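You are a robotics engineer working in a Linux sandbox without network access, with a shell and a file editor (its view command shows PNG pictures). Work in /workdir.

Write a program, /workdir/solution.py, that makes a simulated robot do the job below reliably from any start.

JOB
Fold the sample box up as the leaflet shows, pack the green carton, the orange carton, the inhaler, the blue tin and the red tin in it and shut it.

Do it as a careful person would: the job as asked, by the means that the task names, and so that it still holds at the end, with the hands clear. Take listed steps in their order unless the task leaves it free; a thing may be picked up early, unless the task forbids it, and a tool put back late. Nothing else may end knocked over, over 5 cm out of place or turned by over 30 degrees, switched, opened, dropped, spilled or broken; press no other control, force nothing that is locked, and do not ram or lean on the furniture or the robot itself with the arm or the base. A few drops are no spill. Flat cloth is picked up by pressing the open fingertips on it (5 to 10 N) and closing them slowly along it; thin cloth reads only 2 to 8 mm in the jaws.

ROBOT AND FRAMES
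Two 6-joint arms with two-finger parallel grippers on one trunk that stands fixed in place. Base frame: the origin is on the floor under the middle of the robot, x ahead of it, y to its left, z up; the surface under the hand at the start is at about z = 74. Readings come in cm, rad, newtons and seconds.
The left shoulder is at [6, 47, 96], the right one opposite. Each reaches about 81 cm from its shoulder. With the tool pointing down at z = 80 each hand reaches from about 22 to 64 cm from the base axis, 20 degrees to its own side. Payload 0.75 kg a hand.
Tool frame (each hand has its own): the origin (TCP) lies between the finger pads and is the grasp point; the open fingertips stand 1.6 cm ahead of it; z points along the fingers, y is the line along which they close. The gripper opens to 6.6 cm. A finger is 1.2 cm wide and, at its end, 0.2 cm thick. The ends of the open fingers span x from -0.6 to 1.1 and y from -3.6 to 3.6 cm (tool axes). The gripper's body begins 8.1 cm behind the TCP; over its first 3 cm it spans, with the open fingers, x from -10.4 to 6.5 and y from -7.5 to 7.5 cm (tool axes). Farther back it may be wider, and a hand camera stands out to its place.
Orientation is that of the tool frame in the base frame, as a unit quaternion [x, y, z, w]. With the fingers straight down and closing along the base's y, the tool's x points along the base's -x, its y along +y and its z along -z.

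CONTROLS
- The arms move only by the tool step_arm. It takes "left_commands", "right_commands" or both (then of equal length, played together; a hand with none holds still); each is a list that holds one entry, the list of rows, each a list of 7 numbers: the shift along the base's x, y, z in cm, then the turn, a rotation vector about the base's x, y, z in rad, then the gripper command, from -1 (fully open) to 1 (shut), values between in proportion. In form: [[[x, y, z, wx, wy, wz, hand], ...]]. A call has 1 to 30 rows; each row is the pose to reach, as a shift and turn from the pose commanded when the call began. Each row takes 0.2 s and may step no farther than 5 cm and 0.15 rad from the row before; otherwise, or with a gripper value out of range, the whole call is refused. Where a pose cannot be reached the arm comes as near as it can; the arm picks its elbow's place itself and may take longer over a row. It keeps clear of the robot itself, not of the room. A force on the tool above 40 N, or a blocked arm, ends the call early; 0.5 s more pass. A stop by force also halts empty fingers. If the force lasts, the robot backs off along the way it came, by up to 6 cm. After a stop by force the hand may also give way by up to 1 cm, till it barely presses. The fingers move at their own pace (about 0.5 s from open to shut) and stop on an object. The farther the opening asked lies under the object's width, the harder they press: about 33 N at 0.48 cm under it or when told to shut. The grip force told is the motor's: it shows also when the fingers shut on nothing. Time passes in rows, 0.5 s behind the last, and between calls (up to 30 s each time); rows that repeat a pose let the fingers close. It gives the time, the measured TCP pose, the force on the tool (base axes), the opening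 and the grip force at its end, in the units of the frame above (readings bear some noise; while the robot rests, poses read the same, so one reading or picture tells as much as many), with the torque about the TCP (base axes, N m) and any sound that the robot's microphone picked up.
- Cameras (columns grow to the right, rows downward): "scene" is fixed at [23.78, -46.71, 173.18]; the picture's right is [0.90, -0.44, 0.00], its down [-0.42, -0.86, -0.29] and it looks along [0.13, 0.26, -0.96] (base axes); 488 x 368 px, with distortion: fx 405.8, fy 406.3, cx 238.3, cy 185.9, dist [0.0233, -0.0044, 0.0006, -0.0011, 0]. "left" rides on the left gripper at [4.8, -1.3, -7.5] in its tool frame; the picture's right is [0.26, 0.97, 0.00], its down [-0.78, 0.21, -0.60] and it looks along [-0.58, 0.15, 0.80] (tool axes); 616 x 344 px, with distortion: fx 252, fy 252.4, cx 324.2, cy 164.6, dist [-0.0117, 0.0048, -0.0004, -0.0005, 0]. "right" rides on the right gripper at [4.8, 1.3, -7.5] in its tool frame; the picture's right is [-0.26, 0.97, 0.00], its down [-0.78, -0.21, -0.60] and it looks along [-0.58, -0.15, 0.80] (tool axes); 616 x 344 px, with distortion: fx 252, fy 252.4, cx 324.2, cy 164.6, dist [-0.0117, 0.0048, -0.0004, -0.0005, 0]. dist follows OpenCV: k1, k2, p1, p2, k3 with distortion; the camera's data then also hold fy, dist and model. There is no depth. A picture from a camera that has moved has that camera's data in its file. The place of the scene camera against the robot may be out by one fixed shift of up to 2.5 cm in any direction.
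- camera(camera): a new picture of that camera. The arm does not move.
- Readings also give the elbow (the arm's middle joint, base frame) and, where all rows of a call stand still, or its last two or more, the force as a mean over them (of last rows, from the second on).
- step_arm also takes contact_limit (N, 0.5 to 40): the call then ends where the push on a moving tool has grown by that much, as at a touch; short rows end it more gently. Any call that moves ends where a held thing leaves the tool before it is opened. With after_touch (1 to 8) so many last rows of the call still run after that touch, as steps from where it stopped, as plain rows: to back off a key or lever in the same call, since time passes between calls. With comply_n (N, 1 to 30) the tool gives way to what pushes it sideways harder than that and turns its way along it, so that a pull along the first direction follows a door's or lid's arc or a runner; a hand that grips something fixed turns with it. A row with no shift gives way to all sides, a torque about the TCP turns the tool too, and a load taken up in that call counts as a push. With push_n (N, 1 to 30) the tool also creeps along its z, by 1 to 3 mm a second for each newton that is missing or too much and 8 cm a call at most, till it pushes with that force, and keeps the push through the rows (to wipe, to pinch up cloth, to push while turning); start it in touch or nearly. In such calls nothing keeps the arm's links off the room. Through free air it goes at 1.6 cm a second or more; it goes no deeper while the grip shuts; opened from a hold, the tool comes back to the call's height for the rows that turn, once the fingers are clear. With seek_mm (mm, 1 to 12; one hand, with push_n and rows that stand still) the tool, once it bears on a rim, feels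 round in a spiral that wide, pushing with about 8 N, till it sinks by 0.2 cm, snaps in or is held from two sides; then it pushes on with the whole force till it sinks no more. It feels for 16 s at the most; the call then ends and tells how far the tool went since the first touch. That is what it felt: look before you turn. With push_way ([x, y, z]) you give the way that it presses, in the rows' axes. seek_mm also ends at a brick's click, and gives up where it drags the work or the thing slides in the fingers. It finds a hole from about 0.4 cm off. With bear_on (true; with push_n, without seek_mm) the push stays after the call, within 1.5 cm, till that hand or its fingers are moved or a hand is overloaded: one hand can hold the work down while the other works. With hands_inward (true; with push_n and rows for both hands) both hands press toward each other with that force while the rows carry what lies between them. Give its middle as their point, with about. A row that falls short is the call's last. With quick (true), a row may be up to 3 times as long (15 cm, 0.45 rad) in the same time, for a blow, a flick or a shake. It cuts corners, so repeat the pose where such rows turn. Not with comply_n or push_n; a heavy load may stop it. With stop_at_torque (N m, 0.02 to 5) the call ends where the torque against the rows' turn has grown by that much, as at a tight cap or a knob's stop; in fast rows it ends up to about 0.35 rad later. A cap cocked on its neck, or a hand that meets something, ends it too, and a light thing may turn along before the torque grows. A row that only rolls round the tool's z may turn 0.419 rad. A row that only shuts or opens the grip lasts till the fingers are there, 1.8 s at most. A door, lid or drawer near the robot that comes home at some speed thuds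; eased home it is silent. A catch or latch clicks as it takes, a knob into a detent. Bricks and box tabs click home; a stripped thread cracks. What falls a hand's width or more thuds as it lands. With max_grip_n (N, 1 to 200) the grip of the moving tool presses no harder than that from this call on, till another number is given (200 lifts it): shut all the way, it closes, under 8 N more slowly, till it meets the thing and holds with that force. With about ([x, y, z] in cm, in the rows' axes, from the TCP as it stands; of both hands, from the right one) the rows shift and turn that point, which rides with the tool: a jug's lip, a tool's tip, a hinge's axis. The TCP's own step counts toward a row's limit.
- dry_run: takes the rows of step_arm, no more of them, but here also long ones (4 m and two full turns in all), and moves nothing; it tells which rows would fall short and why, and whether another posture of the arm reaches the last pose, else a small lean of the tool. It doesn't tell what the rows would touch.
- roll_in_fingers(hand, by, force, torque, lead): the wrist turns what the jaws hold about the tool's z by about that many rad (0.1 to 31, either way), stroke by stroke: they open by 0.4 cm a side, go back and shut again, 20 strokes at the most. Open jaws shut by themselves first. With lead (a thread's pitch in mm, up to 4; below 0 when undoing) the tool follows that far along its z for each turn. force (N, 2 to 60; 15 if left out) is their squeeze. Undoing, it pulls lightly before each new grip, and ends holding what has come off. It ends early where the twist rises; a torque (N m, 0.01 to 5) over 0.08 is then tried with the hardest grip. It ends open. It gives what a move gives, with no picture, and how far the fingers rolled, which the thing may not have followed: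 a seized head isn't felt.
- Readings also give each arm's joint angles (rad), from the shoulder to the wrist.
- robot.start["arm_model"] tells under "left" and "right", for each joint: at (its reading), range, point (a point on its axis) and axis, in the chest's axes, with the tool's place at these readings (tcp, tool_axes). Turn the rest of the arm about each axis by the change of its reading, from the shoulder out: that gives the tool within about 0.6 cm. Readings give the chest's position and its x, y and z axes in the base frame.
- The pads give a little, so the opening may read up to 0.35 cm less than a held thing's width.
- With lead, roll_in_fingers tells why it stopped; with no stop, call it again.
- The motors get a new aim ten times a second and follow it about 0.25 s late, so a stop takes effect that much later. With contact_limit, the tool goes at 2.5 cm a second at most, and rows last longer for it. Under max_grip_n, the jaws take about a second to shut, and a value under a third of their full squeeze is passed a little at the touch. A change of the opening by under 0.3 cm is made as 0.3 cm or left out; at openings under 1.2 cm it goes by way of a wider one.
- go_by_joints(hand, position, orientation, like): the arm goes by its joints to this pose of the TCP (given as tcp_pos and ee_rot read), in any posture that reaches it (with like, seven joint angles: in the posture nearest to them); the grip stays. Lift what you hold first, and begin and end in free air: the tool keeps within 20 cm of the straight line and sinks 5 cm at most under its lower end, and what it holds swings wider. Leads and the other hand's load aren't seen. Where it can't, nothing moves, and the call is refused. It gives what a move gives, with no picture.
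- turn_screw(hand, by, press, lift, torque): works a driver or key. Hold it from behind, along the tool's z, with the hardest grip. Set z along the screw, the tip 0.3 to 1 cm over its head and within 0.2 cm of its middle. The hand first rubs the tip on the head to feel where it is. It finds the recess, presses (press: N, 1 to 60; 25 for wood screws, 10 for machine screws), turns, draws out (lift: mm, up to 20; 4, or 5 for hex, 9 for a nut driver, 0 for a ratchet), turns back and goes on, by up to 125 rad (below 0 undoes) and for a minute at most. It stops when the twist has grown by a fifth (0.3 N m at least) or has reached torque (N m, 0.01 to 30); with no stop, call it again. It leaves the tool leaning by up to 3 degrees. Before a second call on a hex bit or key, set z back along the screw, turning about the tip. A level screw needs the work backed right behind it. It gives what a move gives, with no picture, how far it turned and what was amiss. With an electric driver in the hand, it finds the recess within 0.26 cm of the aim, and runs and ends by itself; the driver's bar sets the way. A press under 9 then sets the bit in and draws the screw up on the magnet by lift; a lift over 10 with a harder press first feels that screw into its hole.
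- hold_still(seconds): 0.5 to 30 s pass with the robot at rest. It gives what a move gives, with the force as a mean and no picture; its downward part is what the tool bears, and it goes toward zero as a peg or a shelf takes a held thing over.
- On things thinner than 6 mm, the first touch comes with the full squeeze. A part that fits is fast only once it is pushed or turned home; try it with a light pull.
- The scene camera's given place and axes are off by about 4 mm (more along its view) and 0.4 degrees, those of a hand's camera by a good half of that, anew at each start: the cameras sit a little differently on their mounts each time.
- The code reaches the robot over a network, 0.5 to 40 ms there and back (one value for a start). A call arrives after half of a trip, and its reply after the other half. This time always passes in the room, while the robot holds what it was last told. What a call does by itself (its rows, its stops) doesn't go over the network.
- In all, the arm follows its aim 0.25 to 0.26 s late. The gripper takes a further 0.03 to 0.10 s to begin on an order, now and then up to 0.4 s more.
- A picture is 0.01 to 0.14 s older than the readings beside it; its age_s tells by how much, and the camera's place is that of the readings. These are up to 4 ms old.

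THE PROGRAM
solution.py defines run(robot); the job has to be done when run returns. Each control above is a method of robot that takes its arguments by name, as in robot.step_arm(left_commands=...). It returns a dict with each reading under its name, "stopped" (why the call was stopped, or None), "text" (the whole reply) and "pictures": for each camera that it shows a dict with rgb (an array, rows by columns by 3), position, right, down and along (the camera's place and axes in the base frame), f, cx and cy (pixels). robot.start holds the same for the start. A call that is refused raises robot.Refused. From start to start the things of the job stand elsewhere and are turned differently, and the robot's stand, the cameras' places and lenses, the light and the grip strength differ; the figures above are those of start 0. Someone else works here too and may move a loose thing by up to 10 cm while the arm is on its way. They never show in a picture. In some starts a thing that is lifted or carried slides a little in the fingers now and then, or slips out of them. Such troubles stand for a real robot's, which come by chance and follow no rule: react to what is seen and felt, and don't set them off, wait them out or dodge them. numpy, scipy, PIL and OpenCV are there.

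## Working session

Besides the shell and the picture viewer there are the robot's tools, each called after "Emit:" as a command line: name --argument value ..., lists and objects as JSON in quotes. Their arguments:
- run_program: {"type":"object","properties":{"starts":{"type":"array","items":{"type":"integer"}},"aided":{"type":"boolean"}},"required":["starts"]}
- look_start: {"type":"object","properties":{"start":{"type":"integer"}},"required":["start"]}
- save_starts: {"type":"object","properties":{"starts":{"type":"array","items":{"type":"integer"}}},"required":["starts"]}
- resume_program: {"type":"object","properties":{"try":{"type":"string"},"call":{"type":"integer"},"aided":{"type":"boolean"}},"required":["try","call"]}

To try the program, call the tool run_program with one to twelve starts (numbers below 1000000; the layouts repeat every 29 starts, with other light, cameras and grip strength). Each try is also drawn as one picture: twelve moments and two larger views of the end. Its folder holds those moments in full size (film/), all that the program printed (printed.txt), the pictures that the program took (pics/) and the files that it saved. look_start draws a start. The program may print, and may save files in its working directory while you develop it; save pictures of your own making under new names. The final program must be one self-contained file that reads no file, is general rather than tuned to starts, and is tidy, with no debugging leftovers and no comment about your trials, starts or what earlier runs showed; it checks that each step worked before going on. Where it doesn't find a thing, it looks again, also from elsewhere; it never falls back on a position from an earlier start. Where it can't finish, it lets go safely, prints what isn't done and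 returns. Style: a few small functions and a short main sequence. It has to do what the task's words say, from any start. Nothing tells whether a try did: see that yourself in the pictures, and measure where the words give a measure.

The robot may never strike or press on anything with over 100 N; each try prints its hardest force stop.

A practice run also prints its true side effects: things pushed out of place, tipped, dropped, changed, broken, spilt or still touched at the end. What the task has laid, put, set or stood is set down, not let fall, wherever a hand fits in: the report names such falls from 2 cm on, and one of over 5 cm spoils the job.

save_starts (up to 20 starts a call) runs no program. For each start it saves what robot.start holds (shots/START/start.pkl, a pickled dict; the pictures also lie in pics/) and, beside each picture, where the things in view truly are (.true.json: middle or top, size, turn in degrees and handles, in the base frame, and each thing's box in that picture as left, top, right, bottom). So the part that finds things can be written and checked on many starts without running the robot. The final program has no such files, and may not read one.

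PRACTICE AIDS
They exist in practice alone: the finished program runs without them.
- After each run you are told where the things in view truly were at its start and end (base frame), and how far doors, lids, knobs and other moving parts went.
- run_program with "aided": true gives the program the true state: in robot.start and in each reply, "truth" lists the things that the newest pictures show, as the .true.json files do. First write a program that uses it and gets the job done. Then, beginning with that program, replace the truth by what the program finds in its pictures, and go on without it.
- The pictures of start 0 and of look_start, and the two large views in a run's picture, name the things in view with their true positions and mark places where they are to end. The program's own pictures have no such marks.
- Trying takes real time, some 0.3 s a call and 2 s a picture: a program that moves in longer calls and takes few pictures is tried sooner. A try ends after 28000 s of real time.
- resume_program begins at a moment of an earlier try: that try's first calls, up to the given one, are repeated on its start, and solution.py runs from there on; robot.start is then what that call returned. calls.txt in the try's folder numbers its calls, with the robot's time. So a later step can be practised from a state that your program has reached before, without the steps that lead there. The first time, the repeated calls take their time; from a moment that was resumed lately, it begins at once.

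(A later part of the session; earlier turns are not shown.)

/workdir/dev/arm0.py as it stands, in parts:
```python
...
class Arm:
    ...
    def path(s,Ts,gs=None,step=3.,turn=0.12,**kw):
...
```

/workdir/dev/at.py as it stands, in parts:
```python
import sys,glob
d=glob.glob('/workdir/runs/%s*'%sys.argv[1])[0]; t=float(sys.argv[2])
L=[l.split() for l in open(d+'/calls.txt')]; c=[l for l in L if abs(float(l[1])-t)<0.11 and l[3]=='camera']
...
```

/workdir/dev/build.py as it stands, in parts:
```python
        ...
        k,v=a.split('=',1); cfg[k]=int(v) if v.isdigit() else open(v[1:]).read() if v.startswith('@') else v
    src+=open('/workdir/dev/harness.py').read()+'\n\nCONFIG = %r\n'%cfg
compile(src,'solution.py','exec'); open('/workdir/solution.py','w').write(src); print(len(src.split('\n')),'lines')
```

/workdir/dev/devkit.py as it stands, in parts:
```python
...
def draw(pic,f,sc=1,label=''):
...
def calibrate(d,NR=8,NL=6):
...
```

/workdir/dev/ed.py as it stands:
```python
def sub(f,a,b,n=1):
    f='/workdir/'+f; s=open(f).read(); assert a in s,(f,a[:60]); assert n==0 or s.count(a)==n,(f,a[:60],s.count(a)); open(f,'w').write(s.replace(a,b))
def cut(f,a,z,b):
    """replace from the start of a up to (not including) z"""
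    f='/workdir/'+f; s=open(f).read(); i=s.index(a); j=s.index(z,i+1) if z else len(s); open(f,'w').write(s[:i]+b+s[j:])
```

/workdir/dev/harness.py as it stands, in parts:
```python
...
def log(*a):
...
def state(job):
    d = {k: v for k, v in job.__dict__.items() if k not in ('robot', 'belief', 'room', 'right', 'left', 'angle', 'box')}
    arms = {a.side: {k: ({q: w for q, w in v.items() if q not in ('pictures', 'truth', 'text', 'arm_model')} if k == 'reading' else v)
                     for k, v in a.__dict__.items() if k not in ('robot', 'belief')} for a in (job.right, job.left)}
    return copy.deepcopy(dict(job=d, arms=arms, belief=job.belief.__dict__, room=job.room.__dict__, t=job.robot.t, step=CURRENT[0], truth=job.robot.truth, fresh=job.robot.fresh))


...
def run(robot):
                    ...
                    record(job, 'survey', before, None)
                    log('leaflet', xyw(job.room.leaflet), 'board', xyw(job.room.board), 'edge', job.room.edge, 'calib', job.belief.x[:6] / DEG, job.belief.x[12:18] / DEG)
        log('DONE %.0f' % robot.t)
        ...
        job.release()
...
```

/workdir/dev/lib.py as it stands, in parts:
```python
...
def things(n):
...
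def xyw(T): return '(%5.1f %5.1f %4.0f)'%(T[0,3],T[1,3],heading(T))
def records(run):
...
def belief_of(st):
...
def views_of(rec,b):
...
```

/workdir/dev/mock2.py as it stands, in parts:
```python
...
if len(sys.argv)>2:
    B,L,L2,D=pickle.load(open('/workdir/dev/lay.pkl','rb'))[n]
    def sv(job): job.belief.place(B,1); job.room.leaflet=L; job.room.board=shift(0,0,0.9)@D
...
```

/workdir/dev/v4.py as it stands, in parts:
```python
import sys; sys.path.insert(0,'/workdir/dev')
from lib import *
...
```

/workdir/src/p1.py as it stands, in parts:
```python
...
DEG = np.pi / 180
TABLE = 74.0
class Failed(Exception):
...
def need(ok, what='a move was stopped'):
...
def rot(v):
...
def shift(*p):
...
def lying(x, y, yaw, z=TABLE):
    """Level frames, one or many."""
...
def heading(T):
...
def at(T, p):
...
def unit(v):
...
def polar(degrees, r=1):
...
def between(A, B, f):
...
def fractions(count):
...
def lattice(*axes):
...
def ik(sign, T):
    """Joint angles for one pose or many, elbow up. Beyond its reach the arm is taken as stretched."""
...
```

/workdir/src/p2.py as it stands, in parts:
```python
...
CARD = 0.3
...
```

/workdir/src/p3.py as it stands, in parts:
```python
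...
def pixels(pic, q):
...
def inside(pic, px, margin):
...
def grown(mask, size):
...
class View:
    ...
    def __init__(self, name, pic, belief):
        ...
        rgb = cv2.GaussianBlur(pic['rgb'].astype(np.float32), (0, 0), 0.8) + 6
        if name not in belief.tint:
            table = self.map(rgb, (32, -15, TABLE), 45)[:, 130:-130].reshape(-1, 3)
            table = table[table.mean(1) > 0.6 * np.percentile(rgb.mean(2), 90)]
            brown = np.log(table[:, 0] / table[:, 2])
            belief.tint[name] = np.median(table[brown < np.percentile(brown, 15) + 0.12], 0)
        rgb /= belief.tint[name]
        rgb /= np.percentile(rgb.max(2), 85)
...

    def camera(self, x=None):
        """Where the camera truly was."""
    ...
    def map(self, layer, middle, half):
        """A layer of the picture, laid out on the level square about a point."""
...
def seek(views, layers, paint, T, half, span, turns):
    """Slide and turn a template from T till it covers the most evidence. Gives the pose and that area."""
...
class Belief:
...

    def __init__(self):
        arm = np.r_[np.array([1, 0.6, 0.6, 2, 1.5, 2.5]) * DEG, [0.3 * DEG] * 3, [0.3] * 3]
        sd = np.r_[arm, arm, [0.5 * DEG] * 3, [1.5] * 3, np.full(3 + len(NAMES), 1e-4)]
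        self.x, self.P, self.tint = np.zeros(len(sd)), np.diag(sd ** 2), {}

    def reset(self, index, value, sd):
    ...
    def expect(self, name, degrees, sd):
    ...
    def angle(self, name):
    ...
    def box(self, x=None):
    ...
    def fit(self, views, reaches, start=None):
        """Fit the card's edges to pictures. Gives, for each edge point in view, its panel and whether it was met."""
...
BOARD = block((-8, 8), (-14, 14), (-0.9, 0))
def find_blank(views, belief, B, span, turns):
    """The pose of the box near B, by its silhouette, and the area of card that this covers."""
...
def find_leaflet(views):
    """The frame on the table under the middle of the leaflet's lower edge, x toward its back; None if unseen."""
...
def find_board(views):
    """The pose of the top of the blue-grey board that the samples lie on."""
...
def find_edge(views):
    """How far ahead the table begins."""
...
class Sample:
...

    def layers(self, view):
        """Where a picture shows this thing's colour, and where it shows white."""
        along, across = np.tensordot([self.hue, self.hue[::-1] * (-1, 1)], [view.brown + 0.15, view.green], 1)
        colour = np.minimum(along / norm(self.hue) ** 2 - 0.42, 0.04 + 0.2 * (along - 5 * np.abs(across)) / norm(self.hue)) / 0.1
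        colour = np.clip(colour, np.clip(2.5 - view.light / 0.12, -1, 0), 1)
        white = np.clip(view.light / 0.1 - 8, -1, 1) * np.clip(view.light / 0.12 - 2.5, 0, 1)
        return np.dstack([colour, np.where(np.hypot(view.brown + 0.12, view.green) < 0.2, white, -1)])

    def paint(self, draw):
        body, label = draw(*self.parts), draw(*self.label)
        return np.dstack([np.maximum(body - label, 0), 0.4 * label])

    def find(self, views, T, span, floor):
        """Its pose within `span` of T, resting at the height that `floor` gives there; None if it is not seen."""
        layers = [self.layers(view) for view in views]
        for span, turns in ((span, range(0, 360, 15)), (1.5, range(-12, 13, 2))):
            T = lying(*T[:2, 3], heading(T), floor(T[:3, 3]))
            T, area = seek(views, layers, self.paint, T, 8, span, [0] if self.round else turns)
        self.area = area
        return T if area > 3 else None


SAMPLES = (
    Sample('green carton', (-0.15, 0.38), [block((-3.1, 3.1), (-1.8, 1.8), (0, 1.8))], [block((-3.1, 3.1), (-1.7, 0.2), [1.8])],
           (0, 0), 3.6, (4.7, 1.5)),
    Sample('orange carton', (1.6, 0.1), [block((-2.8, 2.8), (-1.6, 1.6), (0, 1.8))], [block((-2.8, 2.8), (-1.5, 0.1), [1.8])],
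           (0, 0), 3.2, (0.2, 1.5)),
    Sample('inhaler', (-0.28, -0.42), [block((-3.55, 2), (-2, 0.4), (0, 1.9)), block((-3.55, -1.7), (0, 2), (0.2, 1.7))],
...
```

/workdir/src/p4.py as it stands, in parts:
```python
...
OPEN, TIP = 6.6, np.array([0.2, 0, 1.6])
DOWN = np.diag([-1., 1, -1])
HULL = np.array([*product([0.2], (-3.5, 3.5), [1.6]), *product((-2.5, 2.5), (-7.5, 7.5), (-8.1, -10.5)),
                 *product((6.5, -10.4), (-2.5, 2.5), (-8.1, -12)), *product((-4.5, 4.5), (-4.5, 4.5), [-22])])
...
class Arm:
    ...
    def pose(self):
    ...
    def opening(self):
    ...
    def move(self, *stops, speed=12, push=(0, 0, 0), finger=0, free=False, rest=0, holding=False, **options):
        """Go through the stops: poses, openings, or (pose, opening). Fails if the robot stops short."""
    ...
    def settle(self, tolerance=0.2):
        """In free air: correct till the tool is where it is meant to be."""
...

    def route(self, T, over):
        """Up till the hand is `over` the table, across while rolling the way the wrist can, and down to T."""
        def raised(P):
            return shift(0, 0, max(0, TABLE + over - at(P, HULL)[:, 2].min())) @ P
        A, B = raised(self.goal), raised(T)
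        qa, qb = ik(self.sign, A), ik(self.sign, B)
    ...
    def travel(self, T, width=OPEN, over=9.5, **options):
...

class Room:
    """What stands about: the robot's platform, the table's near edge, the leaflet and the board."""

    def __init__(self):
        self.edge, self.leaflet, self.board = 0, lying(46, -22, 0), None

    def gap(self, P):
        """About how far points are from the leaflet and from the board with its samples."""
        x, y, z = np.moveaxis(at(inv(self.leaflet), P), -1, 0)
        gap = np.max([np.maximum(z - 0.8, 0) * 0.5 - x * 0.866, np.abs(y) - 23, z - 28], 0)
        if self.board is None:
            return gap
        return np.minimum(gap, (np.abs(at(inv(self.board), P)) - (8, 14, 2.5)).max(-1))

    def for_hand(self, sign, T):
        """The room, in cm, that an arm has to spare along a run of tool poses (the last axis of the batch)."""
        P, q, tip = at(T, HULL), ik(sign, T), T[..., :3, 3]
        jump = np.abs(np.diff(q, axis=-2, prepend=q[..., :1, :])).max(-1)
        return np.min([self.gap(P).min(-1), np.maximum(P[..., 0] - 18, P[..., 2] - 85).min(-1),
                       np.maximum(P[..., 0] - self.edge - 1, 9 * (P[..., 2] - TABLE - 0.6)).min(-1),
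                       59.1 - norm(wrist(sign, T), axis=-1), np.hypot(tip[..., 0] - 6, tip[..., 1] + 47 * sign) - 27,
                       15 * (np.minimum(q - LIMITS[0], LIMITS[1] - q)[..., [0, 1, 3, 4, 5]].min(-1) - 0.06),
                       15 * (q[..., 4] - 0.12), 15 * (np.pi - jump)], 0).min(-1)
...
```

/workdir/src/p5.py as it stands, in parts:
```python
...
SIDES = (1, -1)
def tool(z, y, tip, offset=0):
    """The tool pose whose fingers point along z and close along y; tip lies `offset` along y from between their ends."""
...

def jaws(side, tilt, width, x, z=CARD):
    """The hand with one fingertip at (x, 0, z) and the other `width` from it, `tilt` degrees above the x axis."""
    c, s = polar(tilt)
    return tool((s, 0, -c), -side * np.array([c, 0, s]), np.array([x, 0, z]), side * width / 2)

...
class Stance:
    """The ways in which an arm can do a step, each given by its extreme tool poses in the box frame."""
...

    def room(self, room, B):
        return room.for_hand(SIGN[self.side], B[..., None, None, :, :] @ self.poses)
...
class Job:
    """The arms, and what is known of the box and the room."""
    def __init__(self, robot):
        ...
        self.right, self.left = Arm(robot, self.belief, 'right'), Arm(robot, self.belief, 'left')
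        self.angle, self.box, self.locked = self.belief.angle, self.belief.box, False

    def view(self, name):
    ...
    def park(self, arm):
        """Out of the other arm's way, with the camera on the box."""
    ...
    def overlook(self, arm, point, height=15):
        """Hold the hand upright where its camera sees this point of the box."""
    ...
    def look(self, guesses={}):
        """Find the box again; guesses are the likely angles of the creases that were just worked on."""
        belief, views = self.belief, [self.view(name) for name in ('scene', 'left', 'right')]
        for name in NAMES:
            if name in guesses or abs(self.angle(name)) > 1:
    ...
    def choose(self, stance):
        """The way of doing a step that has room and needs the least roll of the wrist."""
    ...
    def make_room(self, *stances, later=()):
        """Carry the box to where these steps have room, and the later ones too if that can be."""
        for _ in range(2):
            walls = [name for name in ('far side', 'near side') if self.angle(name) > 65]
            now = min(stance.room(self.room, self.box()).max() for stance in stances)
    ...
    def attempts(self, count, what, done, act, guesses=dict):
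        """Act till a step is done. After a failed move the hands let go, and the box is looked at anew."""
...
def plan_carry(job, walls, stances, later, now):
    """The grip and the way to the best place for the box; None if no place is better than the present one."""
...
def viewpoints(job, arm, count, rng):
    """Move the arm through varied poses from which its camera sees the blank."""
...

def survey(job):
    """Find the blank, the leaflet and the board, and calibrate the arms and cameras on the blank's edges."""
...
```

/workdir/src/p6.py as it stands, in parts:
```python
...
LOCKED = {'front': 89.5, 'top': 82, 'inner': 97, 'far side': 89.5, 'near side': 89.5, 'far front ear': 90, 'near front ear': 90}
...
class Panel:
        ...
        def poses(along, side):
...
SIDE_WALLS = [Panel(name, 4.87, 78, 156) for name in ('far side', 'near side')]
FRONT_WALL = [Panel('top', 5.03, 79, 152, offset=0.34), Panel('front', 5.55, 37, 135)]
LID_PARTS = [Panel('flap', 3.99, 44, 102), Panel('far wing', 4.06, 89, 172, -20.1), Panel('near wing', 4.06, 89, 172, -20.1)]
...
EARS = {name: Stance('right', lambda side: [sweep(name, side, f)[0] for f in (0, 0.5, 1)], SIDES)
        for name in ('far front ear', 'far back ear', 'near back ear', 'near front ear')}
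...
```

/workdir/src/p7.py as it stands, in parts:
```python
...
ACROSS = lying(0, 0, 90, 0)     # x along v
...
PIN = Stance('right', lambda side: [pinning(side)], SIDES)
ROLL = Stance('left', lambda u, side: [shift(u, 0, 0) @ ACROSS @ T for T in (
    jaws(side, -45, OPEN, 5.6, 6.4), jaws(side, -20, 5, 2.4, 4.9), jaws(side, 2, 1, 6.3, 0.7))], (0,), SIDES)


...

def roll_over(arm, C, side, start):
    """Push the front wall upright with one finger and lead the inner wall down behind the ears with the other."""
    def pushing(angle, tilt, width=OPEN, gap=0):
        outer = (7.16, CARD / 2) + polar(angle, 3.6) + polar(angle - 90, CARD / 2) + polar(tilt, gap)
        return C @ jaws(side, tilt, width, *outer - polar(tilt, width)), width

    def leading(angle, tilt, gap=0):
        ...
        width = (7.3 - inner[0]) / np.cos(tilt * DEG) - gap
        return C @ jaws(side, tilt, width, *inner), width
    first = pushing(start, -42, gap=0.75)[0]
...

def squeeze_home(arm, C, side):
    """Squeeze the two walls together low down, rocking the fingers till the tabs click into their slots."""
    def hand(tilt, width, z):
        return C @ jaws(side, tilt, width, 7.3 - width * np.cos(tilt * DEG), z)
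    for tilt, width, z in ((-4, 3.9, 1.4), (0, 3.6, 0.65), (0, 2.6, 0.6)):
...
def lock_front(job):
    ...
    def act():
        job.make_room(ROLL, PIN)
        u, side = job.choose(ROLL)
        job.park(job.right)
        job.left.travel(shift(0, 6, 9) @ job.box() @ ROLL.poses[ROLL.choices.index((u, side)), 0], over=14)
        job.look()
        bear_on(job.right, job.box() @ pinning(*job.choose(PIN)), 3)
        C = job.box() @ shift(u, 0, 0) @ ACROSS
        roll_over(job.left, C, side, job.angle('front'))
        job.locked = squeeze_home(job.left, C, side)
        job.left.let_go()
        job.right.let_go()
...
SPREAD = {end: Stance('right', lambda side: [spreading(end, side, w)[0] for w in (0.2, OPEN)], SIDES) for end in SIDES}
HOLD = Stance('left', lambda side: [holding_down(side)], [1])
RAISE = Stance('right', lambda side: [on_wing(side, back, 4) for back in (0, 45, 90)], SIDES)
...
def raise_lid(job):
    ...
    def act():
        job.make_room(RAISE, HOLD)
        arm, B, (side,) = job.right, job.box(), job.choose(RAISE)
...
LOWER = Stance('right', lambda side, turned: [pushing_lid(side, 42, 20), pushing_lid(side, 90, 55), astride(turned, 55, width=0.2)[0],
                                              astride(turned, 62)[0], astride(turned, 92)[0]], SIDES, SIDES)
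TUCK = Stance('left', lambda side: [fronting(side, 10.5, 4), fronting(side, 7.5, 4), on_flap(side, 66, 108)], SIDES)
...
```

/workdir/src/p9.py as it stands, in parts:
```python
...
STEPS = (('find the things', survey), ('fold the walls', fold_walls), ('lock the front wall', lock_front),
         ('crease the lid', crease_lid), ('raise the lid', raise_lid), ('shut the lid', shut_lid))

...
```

```bash
cd /workdir; python - <<'E'
import sys; sys.path.insert(0,'dev')
from ed import *
cut('src/p3.py','        if name not in belief.tint:','        rgb /= belief.tint','''        if name not in belief.tint:
            belief.tint[name] = self.table_colour(rgb)
''')
sub('src/p3.py','''    def camera(self, x=None):''','''    def table_colour(self, rgb):
        """The scene camera sees the table itself; for a hand's camera the colour is told from the blank's."""
        middle, half = ((32, -15, TABLE), 15) if self.name == 'scene' else (self.belief.box()[:3, 3], 8)
        patch = np.vstack([self.map(rgb, middle + Y * y, half) for y in ((-30, 0, 30) if self.name == 'scene' else [0])]).reshape(-1, 3)
        patch = patch[patch.mean(1) > 0.6 * np.percentile(rgb.mean(2), 90)]
        need(len(patch), 'the table is not to be seen')
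        if self.name != 'scene':
            return np.median(patch, 0) / (1.15, 1, 0.835)
        brown = np.log(patch[:, 0] / patch[:, 2])
        return np.median(patch[brown < np.percentile(brown, 15) + 0.12], 0)

    def camera(self, x=None):''')
cut('src/p3.py','    def layers(self, view):','SAMPLES = (','''    def layers(self, view):
        """Where a picture shows this thing's colour or another, where white, and where its colour alone."""
        along, across = np.tensordot([self.hue, self.hue[::-1] * (-1, 1)], [view.brown + 0.15, view.green], 1) / norm(self.hue)
        colour = np.clip(np.minimum(along / norm(self.hue) - 0.35, 0.04 + 0.2 * along - np.abs(across)) / 0.12, 0, 1) * (view.light > 0.15)
        white = np.clip(view.light / 0.1 - 8, -1, 1) * (np.hypot(view.brown + 0.12, view.green) < 0.25)
        return np.dstack([colour - 0.3 * (1 - colour), white - colour, colour])

    def paint(self, draw):
        body, label = draw(*self.parts), draw(*self.label)
        return np.dstack([np.maximum(body - label, 0), 0.3 * label, body - grown(body, 9)])

    def find(self, view, T, span, room):
        """Its pose within `span` of T, and how well it shows there (about 1 at best)."""
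        layers = [self.layers(view)]
        for span, turns in ((span, range(0, 360, 15)), (1.5, range(-12, 13, 2))):
            T = lying(*T[:2, 3], heading(T), room.floor(T[:3, 3]))
            T, area = seek([view], layers, self.paint, T, 8, span, [0] if self.round else turns)
        return T, area / np.prod(np.ptp(self.points, axis=0)[:2]) * (room.before_leaflet(T[:3, 3]) > 0)


''')
cut('src/p4.py','class Room:','    def for_hand','''class Room:
    """What stands about: the robot's platform, the table's near edge, the leaflet, the board and the loose samples."""

    def __init__(self):
        self.edge, self.leaflet, self.things = 0, lying(46, -22, 0), {}

    def before_leaflet(self, P):
        x, y, z = np.moveaxis(at(inv(self.leaflet), P), -1, 0)
        return np.max([np.maximum(z - 0.8, 0) * 0.5 - x * 0.866, np.abs(y) - 23, z - 28], 0)

    def gap(self, P):
        """About how far points are from all of that."""
        gap = self.before_leaflet(P)
        for T, points in self.things.values():
            Q = at(inv(T), P)
            gap = np.minimum(gap, np.maximum(points.min(0) - Q, Q - points.max(0)).max(-1))
        return gap

    def floor(self, p):
        return TABLE + (0.9 if (np.abs(at(inv(self.things['board'][0]), p))[:2] < (8, 14)).all() else 0.15)

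''')
sub('src/p4.py','''    def route(self, T, over):''','''    def route(self, T, over, start=None):''')
sub('src/p4.py','A, B = raised(self.goal), raised(T)','A, B = raised(self.goal if start is None else start), raised(T)')
sub('src/p5.py',"""        self.angle, self.box, self.locked = self.belief.angle, self.belief.box, False
""","""        self.angle, self.box, self.locked, self.views, self.seen = self.belief.angle, self.belief.box, False, [], {}
""")
sub('src/p5.py',"""        belief, views = self.belief, [self.view(name) for name in ('scene', 'left', 'right')]
""","""        belief = self.belief
        self.views = views = [self.view(name) for name in ('scene', 'left', 'right')]
""")
cut('src/p5.py','def survey(job):',None,'''def calibrate(job, rng):
    """Find the blank and calibrate the arms and cameras on its edges. Gives the views; none if it was hidden or moved."""
    belief = job.belief
    belief.forget()
    job.left.travel(pose(DOWN, (30, 26, 100) + rng.uniform(-2, 2, 3)), over=20)
    job.right.travel(pose(rot(Z * 70 * DEG) @ DOWN, (32, -48, 102) + rng.uniform(-2, 2, 3)), over=20)
    views = [job.view('scene')]
    B, area = find_blank(views, belief, lying(35, -18, 0), 22, range(-45, 46, 5))
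    if area < 300:
        return []
    belief.place(B, 4)
    job.room.leaflet = shift(-2, 0, 0) @ find_leaflet(views)[0]
    belief.fit(views, (10, 7, 4, 3), find_blank(views, belief, B, 5, range(-6, 7, 2))[0])
    for arm, count in ((job.right, 8), (job.left, 6)):
        for view in viewpoints(job, arm, count, rng):
            belief.fit([view], (14, 10, 7, 4, 3, 3), find_blank([view], belief, job.box(), 6, range(-8, 9, 2))[0])
            views.append(view)
        job.park(arm)
        views += [job.view('scene'), job.view(arm.side)]
    first, last = (find_blank([view], belief, job.box(), 12, range(-24, 25, 2))[0] for view in (views[0], views[-2]))
    return views if norm(first[:3, 3] - last[:3, 3]) + 0.2 * abs(heading(first) - heading(last)) < 1.2 else []


def searches(job, T):
    """The latest views, and then the left hand's and the scene's from above T and from other places over the table."""
    yield from job.views[::-1]
    for p in (T[:2, 3], (45, 15), job.box()[:2, 3], (50, 0), (32, 20)):
        job.overlook(job.left, at(inv(job.box()), (*p, TABLE)), 22)
        job.views = [job.view('scene'), job.view('left')]
        yield from job.views[::-1]


def locate(job, sample):
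    """Find a sample, first near where it was last seen."""
    last = job.seen.get(sample.name, job.room.things['board'][0])
    for k, view in enumerate(searches(job, last)):
        T, quality = sample.find(view, last if k < 5 else lying(45, 0, 0), 15 if k < 5 else 35, job.room)
        if quality > 0.25:
            job.seen[sample.name] = T
            return T
    raise Failed(f'the {sample.name} is not to be seen')


def survey(job):
    """Find the blank, the table's edge, the leaflet, the board and the samples."""
    room, rng = job.room, np.random.default_rng(1)
    views = calibrate(job, rng) or calibrate(job, rng) or calibrate(job, rng)
    need(views, 'the blank is not to be seen')
    room.edge, room.leaflet = find_edge(views), find_leaflet(views)[0]
    job.views = [view for view in views if view.name == 'scene'] + views[-1:]
    room.things['board'] = find_board(job.views)[0], BOARD
    for sample in SAMPLES:
        room.things[sample.name] = locate(job, sample), sample.points
    job.park(job.left)
    job.look()


''')
sub('src/p3.py','''    def __init__(self):
        arm = np.r_''','''    def __init__(self):
        self.forget()

    def forget(self):
        arm = np.r_''')
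sub('src/p7.py','''ROLL = Stance('left', lambda u, side: [shift(u, 0, 0) @ ACROSS @ T for T in (
    jaws(side, -45, OPEN, 5.6, 6.4), jaws(side, -20, 5, 2.4, 4.9), jaws(side, 2, 1, 6.3, 0.7))], (0,), SIDES)
''','''ROLL = Stance('left', lambda lean, side: [ACROSS @ jaws(side, *args, lean) for args in (
    (-45, OPEN, 5.6, 6.4), (-20, 5, 2.4, 4.9), (2, 1, 6.3, 0.7))], (0, 10, 20), SIDES)
''')
sub('src/p5.py','''def jaws(side, tilt, width, x, z=CARD):
    """The hand with one fingertip at (x, 0, z) and the other `width` from it, `tilt` degrees above the x axis."""
    c, s = polar(tilt)
    return tool((s, 0, -c), -side''','''def jaws(side, tilt, width, x, z=CARD, lean=0):
    """The hand with one fingertip at (x, 0, z) and the other `width` from it, `tilt` degrees above the x axis."""
    c, s = polar(tilt)
    return tool((s, -np.tan(lean * DEG), -c), -side''')
sub('src/p7.py','def roll_over(arm, C, side, start):','def roll_over(arm, C, lean, side, start):')
sub('src/p7.py','*outer - polar(tilt, width)), width','*outer - polar(tilt, width), lean), width')
sub('src/p7.py','jaws(side, tilt, width, *inner), width','jaws(side, tilt, width, *inner, lean), width')
sub('src/p7.py','def squeeze_home(arm, C, side):','def squeeze_home(arm, C, lean, side):')
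sub('src/p7.py','7.3 - width * np.cos(tilt * DEG), z)','7.3 - width * np.cos(tilt * DEG), z + lean / 100, lean)')
sub('src/p7.py','u, side = job.choose(ROLL)','way = job.choose(ROLL)')
sub('src/p7.py','ROLL.choices.index((u, side))','ROLL.choices.index(way)')
sub('src/p7.py','''        C = job.box() @ shift(u, 0, 0) @ ACROSS
        roll_over(job.left, C, side, job.angle('front'))
        job.locked = squeeze_home(job.left, C, side)
''','''        roll_over(job.left, job.box() @ ACROSS, *way, job.angle('front'))
        job.locked = squeeze_home(job.left, job.box() @ ACROSS, *way)
''')
sub('src/p9.py',"('raise the lid', raise_lid), ","('raise the lid', raise_lid), ('pack the samples', pack_all),\n         ")
open('src/p8.py','w').write('''# ---------------------------------------------------------------- packing

LEANS = np.arange(-40, 41, 10)
FINGERS = np.array([(0.2 + x * (0.65 + 0.42 * back), y * (0.2 + 0.47 * back), 1.6 - back)
                    for back in np.arange(0, 9.1, 0.5) for x in SIDES for y in SIDES])


def gripping(sample, spin, lean, tilt=0):
    """The tool pose, in a sample's frame, that holds it by its sides."""
    R = rot(Z * spin * DEG) @ rot(X * tilt * DEG) @ rot(Y * lean * DEG)
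    return pose(R, (*sample.grip, 0.95 + abs(tilt) / 80)) @ tool(-Z, Y, -0.25 * Z)


def in_slot(sample, yaw):
    return lying(*sample.slot, yaw, CARD + 0.15)


def outside(P):
    """How far points (box frame) lie outside the walls."""
    return np.maximum(np.abs(P[..., 0]) - 9.15, np.abs(P[..., 1]) - 6.7)


def box_gap(T, width):
    """The room that the hand has, at poses in the box frame, from the walls and the raised lid."""
    P = at(T, np.r_[FINGERS + np.sign(FINGERS) * Y * width / 2, HULL[2:]])
    ring = outside(P)
    walls = np.maximum(ring * np.sign(ring[..., :4].mean(-1, keepdims=True)) - 0.2, P[..., 2] - 5.2)
    lid = np.max([P[..., 1] + 6.7 + 0.35 * P[..., 2], np.abs(P[..., 0]) - 10, P[..., 2] - 20], 0)
    return np.minimum(walls, lid).min(-1)


def slot_stance(sample):
    """The ways of setting a sample down in its place that keep the hand off the walls."""
    yaws = range(0, 360, 30) if sample.round else (90, -90)
    stance = Stance('left', lambda spin, lean, yaw: [in_slot(sample, yaw) @ gripping(sample, spin, lean)],
                    [0] if sample.round else (0, 180), LEANS, yaws)
    stance.keep(box_gap(stance.poses[:, 0], sample.width + 0.3) > -0.45)
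    return stance


SLOTS = {sample.name: slot_stance(sample) for sample in SAMPLES}


def plan_packing(job, sample, T):
    """The grip on a sample that lies at T, and the pose (box frame) in which the hand sets it down."""
    def worth(spare):
        return np.minimum(spare, 1.5) + 3 * np.minimum(spare, 0)
    room, B, slot = job.room, job.box(), SLOTS[sample.name]
    skews = range(0, 360, 20) if sample.round else (0, -12, 12)
    spin, lean, skew, tilt = lattice([0] if sample.round else (0, 180), LEANS, skews, [0] if sample.round else (0, -10, 10))
    grips = np.array([gripping(sample, *args) for args in zip(spin + skew, lean, tilt)])
    picks = T @ grips
    pick = np.minimum(room.for_hand(-1, (shift(0, 0, 1.5) @ picks)[:, None]) + 0.7, box_gap(inv(B) @ picks, sample.width + 1.5) + 0.7)
    pick = worth(pick) - 0.015 * np.abs(lean) - 0.07 * np.abs(tilt) - 0.05 * np.abs(skew) * (not sample.round)
    place = worth(slot.room(room, B) + 0.7) + np.minimum(box_gap(slot.poses[:, 0], sample.width + 0.3), 0.5)
    end_spin, end_lean, _ = np.transpose(slot.choices)
    roll = np.abs(ik(-1, picks)[:, None, 5] - ik(-1, B @ slot.poses[:, 0])[:, 5])
    score = pick[:, None] + place - 0.003 * (lean[:, None] - end_lean) ** 2 - 99 * (spin[:, None] != end_spin) - 0.1 * roll
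    i, j = np.unravel_index(score.argmax(), score.shape)
    job.debug = (lean[i], skew[i], tilt[i], end_lean[j], round(pick[i], 1), round(place[j], 1), round(roll[i, j], 1))
    return grips[i], slot.poses[j, 0]


def approach(job, sample):
    """Bring the open hand over a sample till its camera finds it where it was expected."""
    arm, T = job.left, locate(job, sample)
    for _ in range(5):
        grip, place = plan_packing(job, sample, T)
        arm.travel(T @ grip @ shift(0, 0, -6), OPEN)
        job.views, last = [job.view('scene'), job.view('left')], T
        T = locate(job, sample)
        T = T @ lying(0, 0, (heading(last) - heading(T)) * sample.round, 0)
        if np.abs(at(T, sample.points) - at(last, sample.points)).max() < 1.5:
            return T @ grip, place
    raise Failed(f'the {sample.name} cannot be made out')


def haul(job, T):
    """The way to T: low over the table, and just high enough over the box's walls."""
    way = job.left.route(T, 4.4)[:-1]
    way = way[:1] + [between(A, B, f) for A, B in zip(way, way[1:]) for f in fractions(4)]
    rise = [TABLE + np.interp(outside(at(inv(job.box()) @ P, TIP)), (5, 11), (7.5, 4.4)) - at(P, HULL)[:, 2].min() for P in way]
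    return [shift(0, 0, max(0, up)) @ P for P, up in zip(way, rise)]


def packed(job, sample):
    """Whether it was seen in the box, clear of where the lid's wings and flap come down."""
    P = at(inv(job.box()) @ job.seen[sample.name], sample.points)
    return np.abs(P[:, 0]).max() < 8.5 and -7.5 < P[:, 1].min() and P[:, 1].max() < 5.7


def pack(job, sample):
    def act():
        job.room.things.pop(sample.name, None)
        arm, (pick, place) = job.left, approach(job, sample)
        arm.move((pick @ shift(0, 0, -2.5), min(OPEN, sample.width + 2.4)), free=True)
        arm.settle()
        arm.move(pick, speed=6)
        arm.move(0, max_grip_n=20, rest=3)
        need(abs(arm.opening() - sample.width) < 0.7)
        T = job.box() @ place
        arm.move(*haul(job, T), free=True, holding=True)
        need(abs(arm.opening() - sample.width) < 0.7)
        arm.settle()
        arm.move(T, speed=6, holding=True)
        job.seen[sample.name] = job.box() @ in_slot(sample, 90)
        arm.move(sample.width + 0.6, max_grip_n=200, rest=2)
        arm.move(T @ shift(0, 0, -3), shift(0, 0, 5) @ T @ shift(0, 0, -3), free=True)
        job.overlook(arm, (0, 0, 0), 17)
        job.look()
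        locate(job, sample)
    job.attempts(5, f'the {sample.name} is not in the box', lambda: packed(job, sample), act)


def pack_all(job):
    job.make_room(*SLOTS.values(), later=(LOWER, TUCK))
    job.park(job.right)
    for _ in range(2):
        for sample in SAMPLES:
            pack(job, sample)
        for sample in SAMPLES:
            locate(job, sample)
    need(all(packed(job, sample) for sample in SAMPLES), 'not all of the samples lie in the box')


''')
sub('src/p5.py','''    def room(self, room, B):''','''    def keep(self, wanted):
        self.choices, self.poses = [choice for choice, ok in zip(self.choices, wanted) if ok], self.poses[wanted]

    def room(self, room, B):''')
sub('src/p7.py','job.make_room(RAISE, HOLD)','job.make_room(RAISE, HOLD, later=SLOTS.values())')
sub('dev/harness.py',"'angle', 'box')}","'angle', 'box', 'views')}")
sub('dev/harness.py',"xyw(job.room.board)","[(k[:3], xyw(v[0])) for k, v in job.room.things.items()]")
E
cat > dev/c7.py <<'E'
import sys; sys.path.insert(0,'/workdir/dev')
from lib import *
for d in sorted(glob.glob('/workdir/runs/%s*'%sys.argv[1])):
    r=records(d.split('/')[-1])[0]; b=belief_of(r['after']); b.tint={}; V=views_of(r,b); T=r['after']['truth']
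    tr=lambda n:lying(*T[n]['centre'][:2],T[n]['yaw'])
    G=tr('green carton')@shift(0,-10.8,0); t0=time.time()
    W=[v for v in V if v.name=='scene'][:3]+[V[19]]
    D,a=find_board(W); print('%s board %s %.0f edge %.1f'%(d[-7:],xyw(inv(G)@D),a,find_edge(V))); t1=time.time()
    room=Room(); room.leaflet=r['after']['room']['leaflet']; room.things['board']=D,BOARD
    for sm in SAMPLES:
        s=''
        for v in W[::-1]:
            P,q=sm.find(v,D,15,room); E=inv(tr(sm.name))@P; bad=norm(E[:2,3])>1.5 or (not sm.round and abs(heading(E))>12)
            s+=' %.2f%s'%(q,'!' if bad else ' ')
        print('  ',sm.name[:3],s,end=';')
    print()
E
python dev/c7.py 078; python - <<'E'
import sys; sys.path.insert(0,'dev')
from lib import *
for k,s in SLOTS.items(): print(k,[(int(c[0]),int(c[1]),c[2]) for c in s.choices if c[2] in (90,-90,270)],box_gap(s.poses[:,0],3.9).max().round(1),len(s.choices))
E
```

```text
_start0 board ( -0.5   0.0 -177) 1133 edge 20.8
   gre  0.12! 0.28  0.27  0.27 ;   ora  0.42  0.58  0.60  0.59 ;   inh  0.07  0.32  0.32  0.32 ;   blu  0.00! 0.07  0.07  0.07 ;   red  0.00! 0.24  0.24  0.23 ;
start14 board (  0.3   1.2 -180) 1038 edge 22.8
   gre  0.06! 0.18  -0.02! -0.02!;   ora  0.51  0.38  -0.03! -0.03!;   inh  0.28  0.54  0.53  0.54 ;   blu  0.00! 0.68  0.69  0.69 ;   red  0.74  0.82  0.80  0.81 ;
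start19 board ( -0.1   0.3  176) 1185 edge 20.0
   gre  0.20! 0.24  0.24  0.24 ;   ora  0.64  0.42  0.42  0.42 ;   inh  0.46  0.31  0.30  0.31 ;   blu  0.51  0.58  0.57  0.58 ;   red  0.55  0.72  0.72  0.73 ;
_start2 board ( -1.0  -0.1 -177) 1077 edge 21.0
   gre  0.18! 0.23  0.24  0.24 ;   ora  0.55  0.41  0.41  0.41 ;   inh  0.23  0.23  0.28  0.28 ;   blu  0.00! -0.32! 0.23  0.21 ;   red  0.00! 0.33  0.37  0.36 ;
start24 board (  0.0  -0.1   -4) 1178 edge 24.5
   gre  0.47  0.31  0.32  0.34 ;   ora  0.78  0.47  0.46  0.46 ;   inh  0.30  0.32  0.32  0.30 ;   blu  0.00! 0.48  0.50  0.49 ;   red  0.00! 0.59  0.59  0.60 ;
start25 board (  0.4   0.9  176) 1189 edge 24.8
   gre  0.18! 0.15  0.14  0.14 ;   ora  0.81  0.36  0.36  0.37 ;   inh  0.54  0.40  0.41  0.41 ;   blu  0.57  0.63  0.62  0.62 ;   red  0.56  0.72  0.72  0.72 ;
start26 board ( -0.2   0.2  176) 1242 edge 19.8
   gre  0.09! 0.21! 0.21! 0.21!;   ora  0.64  0.25  0.26  0.24 ;   inh  0.51  0.38  0.38  0.38 ;   blu  0.58  0.47  0.47  0.47 ;   red  0.00! 0.63  0.65  0.64 ;
_start6 board (  0.6   0.8 -179) 1254 edge 19.2
   gre  0.33  -0.02! -0.02! -0.02!;   ora  0.65  0.05  0.05  0.05 ;   inh  0.48  0.38  0.38  0.38 ;   blu  0.71  0.12  0.17  0.17 ;   red  0.53  0.47  0.47  0.46 ;
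green carton [(0, -20, 90), (0, -20, -90), (0, -10, 90), (0, -10, -90), (0, 0, 90), (0, 0, -90), (0, 10, 90), (0, 20, 90), (180, -20, 90), (180, -20, -90), (180, -10, 90), (180, -10, -90), (180, 0, 90), (180, 0, -90), (180, 10, -90), (180, 20, -90)] 0.2 16
orange carton [(0, -30, -90), (0, -20, 90), (0, -20, -90), (0, -10, 90), (0, -10, -90), (0, 0, 90), (0, 0, -90), (0, 10, 90), (0, 20, 90), (180, -30, 90), (180, -20, 90), (180, -20, -90), (180, -10, 90), (180, -10, -90), (180, 0, 90), (180, 0, -90), (180, 10, -90), (180, 20, -90)] 2.9 18
inhaler [(0, -20, 90), (0, -20, -90), (0, -10, 90), (0, -10, -90), (0, 0, 90), (0, 0, -90), (0, 10, 90), (0, 20, 90), (180, -30, 90), (180, -20, 90), (180, -20, -90), (180, -10, 90), (180, -10, -90), (180, 0, 90), (180, 0, -90), (180, 10, -90), (180, 20, -90)] 0.9 17
blue tin [(0, -40, 270), (0, -30, 270), (0, -20, 270), (0, 0, 90), (0, 10, 90), (0, 20, 90)] 1.1 13
red tin [(0, -40, 270), (0, -30, 270), (0, -20, 270), (0, 0, 90), (0, 10, 90), (0, 20, 90)] 1.3 13
```

```bash
cd /workdir; python - <<'E'
import sys; sys.path.insert(0,'dev')
from ed import *
sub('src/p8.py','else (0, 180), LEANS, yaws)','else (0, 180), LEANS[1:-1], yaws)')
sub('src/p5.py','quality > 0.25','quality > 0.17')
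sub('src/p5.py','    yield from job.views[::-1]\n    for p','    yield from sorted(job.views, key=lambda view: view.name != \'left\')\n    for p')
sub('src/p5.py',"""        job.views = [job.view('scene'), job.view('left')]
        yield from job.views[::-1]""","""        job.views = [job.view('left'), job.view('scene')]
        yield from job.views""")
sub('src/p8.py',"[job.view('scene'), job.view('left')], T","[job.view('left'), job.view('scene')], T")
sub('src/p3.py','''        return T, area / np.prod(np.ptp(self.points, axis=0)[:2]) * (room.before_leaflet(T[:3, 3]) > 0)''',
'''        whole = inside(view.pic, pixels(view.pic, at(inv(view.camera()) @ T, self.points)), 3).all()
        return T, area / np.prod(np.ptp(self.points, axis=0)[:2]) * (whole and room.before_leaflet(T[:3, 3]) > 0)''')
E
cat > dev/c6.py <<'E'
import sys; sys.path.insert(0,'/workdir/dev')
from lib import *
res=pickle.load(open('dev/lay.pkl','rb'))
EDGE={0:21,2:21,3:22,5:19,10:21,11:20,19:20,21:24,23:25,24:24.5,25:25,26:20,22:23,27:20,14:17,6:19}
LEAF={14:lying(49.2,-33.6,8.6)}
IT={'green carton':(0,10.8),'orange carton':(0,4.2),'inhaler':(0.44,-2.62),'blue tin':(-3.7,-9.4),'red tin':(3.7,-9.4)}
class Rb:
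    start=pickle.load(open('shots/0/start.pkl','rb'))
def go(job,label,*st,later=()):
    now=min(s.room(job.room,job.box()).max() for s in st); walls=[n for n in ('far side','near side') if job.angle(n)>65]
    out=''
    if walls and now<0.3:
        t=time.time(); p=plan_carry(job,walls,st,later,now)
        if p: job.belief.place(p[2],1); out='>%d,%d,%d%s'%(p[2][0,3],p[2][1,3],heading(p[2]),'' if abs(p[1]-between(B0[0],p[2],.5)).max()<.01 else 'via')
        else: out=' NOPLAN'
    B0[0]=job.box(); now=min(s.room(job.room,job.box()).max() for s in st)
    return (' %s%s'%(label,out) if out or now<0.3 else '')+('[%.1f]'%now if now<0.6 and (out or now<0.3) else '')
for n in map(int,sys.argv[1:]) if sys.argv[1:] else range(29):
    job=Job(Rb); B,L,L2,G=res[n]; job.belief.place(B,1); B0=[B]; job.room.leaflet=LEAF.get(n,L); job.room.edge=EDGE.get(n,18); ex=lambda **k:[job.belief.expect(a.replace('_',' '),b,1) for a,b in k.items()]
    G=shift(0,0,0.9)@G; job.room.things['board']=G,BOARD
    for sm in SAMPLES: job.room.things[sm.name]=G@shift(*IT[sm.name],0),sm.points
    steps=[p.stance for p in SIDE_WALLS]+list(EARS.values())+[p.stance for p in FRONT_WALL]; s=''; t0=time.time()
    for p in sorted(SIDE_WALLS,key=lambda p:-min(0,p.stance.room(job.room,job.box()).max())): s+=go(job,p.name,p.stance,later=steps[2:]); job.belief.expect(p.name,84,1)
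    for k,e in enumerate(EARS): s+=go(job,''.join(w[0] for w in e.split()),EARS[e],later=steps[3+k:]); job.belief.expect(e,72,1)
    for p,a in zip(FRONT_WALL,(80,44)): s+=go(job,p.name,p.stance,later=steps[-1:]); job.belief.expect(p.name,a,1)
    s+=go(job,'roll',ROLL,PIN); s+=' L%d'%job.choose(ROLL)[0]; [job.belief.expect(a,b,1) for a,b in LOCKED.items()]
    for k,(p,a) in enumerate(zip(LID_PARTS,(55,93,93))): s+=go(job,p.name,p.stance,later=[q.stance for q in LID_PARTS[k+1:]]); job.belief.expect(p.name,a,1)
    for e in SIDES: s+=go(job,'spread',SPREAD[e],later=[*SPREAD.values(),HOLD,RAISE])
    s+=go(job,'raise',RAISE,HOLD,later=SLOTS.values()); ex(back=42,lid=20); s+=go(job,'pack',*SLOTS.values(),later=(LOWER,TUCK))
    for sm in SAMPLES:
        T=job.room.things.pop(sm.name)[0]; plan_packing(job,sm,T); d=job.debug
        if d[4]<0.5 or d[5]<0.5 or d[2] or abs(d[0]-d[3])>10: s+=' %s(%d %d %d>%d %.1f %.1f)'%(sm.name[:3],*d[:6])
    s+=go(job,'shut',LOWER,TUCK)
    print('%2d %d,%d,%d %.0fs'%(n,B[0,3],B[1,3],heading(B),time.time()-t0),s,flush=True)
E
(python dev/c6.py $(seq 0 14) > /tmp/a.txt &  python dev/c6.py $(seq 15 28) > /tmp/b.txt; wait); cat /tmp/a.txt /tmp/b.txt
```

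```text
 0 42,-26,5 11s  roll>31,-12,-10 L10 flap>46,-16,-10 raise>31,-12,0 pack>30,-12,-5
 1 32,-17,-22 14s  near side>38,-19,-20 ffe>36,-18,0 roll>35,-9,0 L10 near wing>39,-9,0 raise>31,-12,0 pack>32,-7,0
15 29,-16,31 15s  near side>40,-18,-5 roll>36,-9,-5 L10 near wing>41,-9,-5 raise>31,-12,0 pack>32,-7,0
16 34,-11,-11 11s  near side>40,-19,-10 roll>37,-10,-10 L20 near wing>43,-10,-10 raise>32,-10,35 shut>39,-22,35
17 29,-17,-8 13s  near side>39,-19,-14 roll>34,-12,-14 L20 flap>40,-4,-5 raise>31,-12,0 pack>32,-7,0
18 38,-9,-29 16s  top>35,-18,-25 roll>34,-12,-20 L20 flap>41,-9,-5 raise>31,-12,0 pack>32,-7,0 red(20 100 0>20 0.2 2.0)
19 38,-23,19 6s  roll>30,-10,10 L0 near wing>40,-15,10via raise>32,-10,35via inh(0 0 0>-20 1.3 1.9) shut>39,-22,35
20 29,-17,-26 12s  near side>39,-21,-25 roll>34,-9,-20 L10 flap>46,-12,-20 raise>32,-10,35 shut>39,-22,35
21 36,-21,-2 11s  near side>42,-21,0 roll>36,-9,0 L10 near wing>41,-9,0 raise>32,-10,35 gre(-30 -12 -10>-20 -14.3 1.2) ora(-10 0 -10>-10 0.6 2.0) shut>39,-22,35
22 43,-17,-2 5s  roll>40,-7,-5 L10 raise>32,-10,35 shut>39,-22,35
23 45,-25,-11 8s  roll>34,-12,-14 L20 flap>45,-13,-10 raise>32,-10,35via inh(10 0 0>10 1.4 0.4) shut>39,-22,35
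24 39,-24,-9 11s  near side>42,-25,-10 roll>37,-10,-10 L20 near wing>45,-10,-10 raise>32,-10,35 shut>39,-22,35
25 38,-10,22 11s  near side[0.0] far side>38,-15,20 roll>36,-7,14 L0 raise>32,-10,35 gre(-30 12 10>-20 -0.3 1.3) shut>39,-22,35
26 43,-22,10 12s  roll>29,-12,-5 L10 flap>43,-13,-5 raise>31,-12,0 pack>31,-10,0
27 35,-19,-10 12s  near side>40,-24,0 roll>33,-9,0 L0 near wing>39,-9,0 raise>31,-12,0 pack>32,-7,0
28 29,-12,24 15s  near side>40,-16,0 roll>36,-9,0 L10 near wing>39,-9,0 raise>31,-12,0 pack>32,-7,0Traceback (most recent call last):
  File "/workdir/dev/c6.py", line 29, in <module>
    s+=go(job,'raise',RAISE,HOLD,later=SLOTS.values()); ex(back=42,lid=20); s+=go(job,'pack',*SLOTS.values(),later=(LOWER,TUCK))
                                                                               ~~^^^^^^^^^^^^^^^^^^^^^^^^^^^^^^^^^^^^^^^^^^^^^^^
  File "/workdir/dev/c6.py", line 13, in go
    t=time.time(); p=plan_carry(job,walls,st,later,now)
                     ~~~~~~~~~~^^^^^^^^^^^^^^^^^^^^^^^^
  File "/workdir/src/p5.py", line 147, in plan_carry
    ahead = stance.spare(room, B)
  File "/workdir/src/p5.py", line 41, in spare
    return batched(lambda B: self.room(room, B).max(-1), places)
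  File "/workdir/src/p1.py", line 94, in batched
    return np.concatenate([function(items[k:k + 300]) for k in range(0, len(items), 300)])
           ~~~~~~~~~~~~~~^^^^^^^^^^^^^^^^^^^^^^^^^^^^^^^^^^^^^^^^^^^^^^^^^^^^^^^^^^^^^^^^^
ValueError: need at least one array to concatenate
```

```bash
cd /workdir; python - <<'E'
import sys; sys.path.insert(0,'dev')
from lib import *
res=pickle.load(open('dev/lay.pkl','rb'))
IT={'green carton':(0,10.8),'orange carton':(0,4.2),'inhaler':(0.44,-2.62),'blue tin':(-3.7,-9.4),'red tin':(3.7,-9.4)}
for n in range(29):
    G=res[n][3]; s=''
    for k,p in IT.items():
        q=at(G,(*p,0)); d=q[:2]-(6,47); r=norm(d)
        if r>59.5: s+=' %s(%.0f,%.0f) rL %.1f phi %.0f rR %.1f;'%(k[:3],q[0],q[1],r,np.degrees(np.arccos(abs(unit(d)@G[:2,0]))),norm(q[:2]-(6,-47)))
    if s: print(n,xyw(G),'leaf',xyw(res[n][1]),s)
E
```

```text
2 ( 40.8   5.6 -159) leaf ( 65.1 -34.2  -15)  gre(45,-4) rL 64.4 phi 74 rR 57.5;
3 ( 50.0  17.9   87) leaf ( 64.9 -14.0  -16)  blu(59,14) rL 62.7 phi 61 rR 80.7;
6 ( 48.2  10.5  -41) leaf ( 55.6 -31.8    6)  red(45,1) rL 60.2 phi 9 rR 61.8;
7 ( 43.3  13.8 -123) leaf ( 55.9 -25.7  -10)  gre(52,8) rL 60.7 phi 83 rR 71.9;
8 ( 44.4  15.3 -151) leaf ( 51.4 -28.3    7)  gre(50,6) rL 59.9 phi 72 rR 68.6;
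15 ( 46.0  15.1   93) leaf ( 59.3 -16.9  -10)  blu(56,12) rL 60.8 phi 52 rR 77.0;
19 ( 48.8  10.7   -3) leaf ( 69.1 -18.4  -13)  blu(45,2) rL 59.7 phi 47 rR 62.0; red(52,1) rL 65.0 phi 42 rR 66.6;
20 ( 45.4  10.6   87) leaf ( 62.8 -28.4    6)  blu(55,6) rL 63.3 phi 53 rR 72.2;
21 ( 55.9  17.8 -127) leaf ( 67.0 -19.2  -19)  gre(64,11) rL 68.5 phi 84 rR 82.6; ora(59,15) rL 62.0 phi 84 rR 81.9;
23 ( 53.0  10.8  -13) leaf ( 67.6 -20.3    1)  inh(53,8) rL 60.8 phi 27 rR 72.3; blu(47,2) rL 60.7 phi 34 rR 64.4; red(54,1) rL 67.0 phi 31 rR 68.1;
24 ( 59.2  14.1  158) leaf ( 69.0 -27.2    6)  gre(55,4) rL 65.3 phi 19 rR 70.9; ora(58,10) rL 63.4 phi 13 rR 77.1; inh(60,17) rL 61.8 phi 7 rR 83.4; blu(66,21) rL 65.4 phi 1 rR 91.1;
25 ( 54.4  16.4  -91) leaf ( 70.6 -19.4  -13)  gre(65,16) rL 66.7 phi 64 rR 86.6; ora(59,16) rL 60.9 phi 61 rR 82.3;
26 ( 47.4  10.8   -7) leaf ( 68.4 -23.6   14)  red(50,1) rL 63.6 phi 39 rR 65.1;
27 ( 45.5  11.9   71) leaf ( 55.2 -30.4    6)  blu(53,5) rL 63.0 phi 68 rR 70.5; red(56,12) rL 60.5 phi 74 rR 77.3;
```

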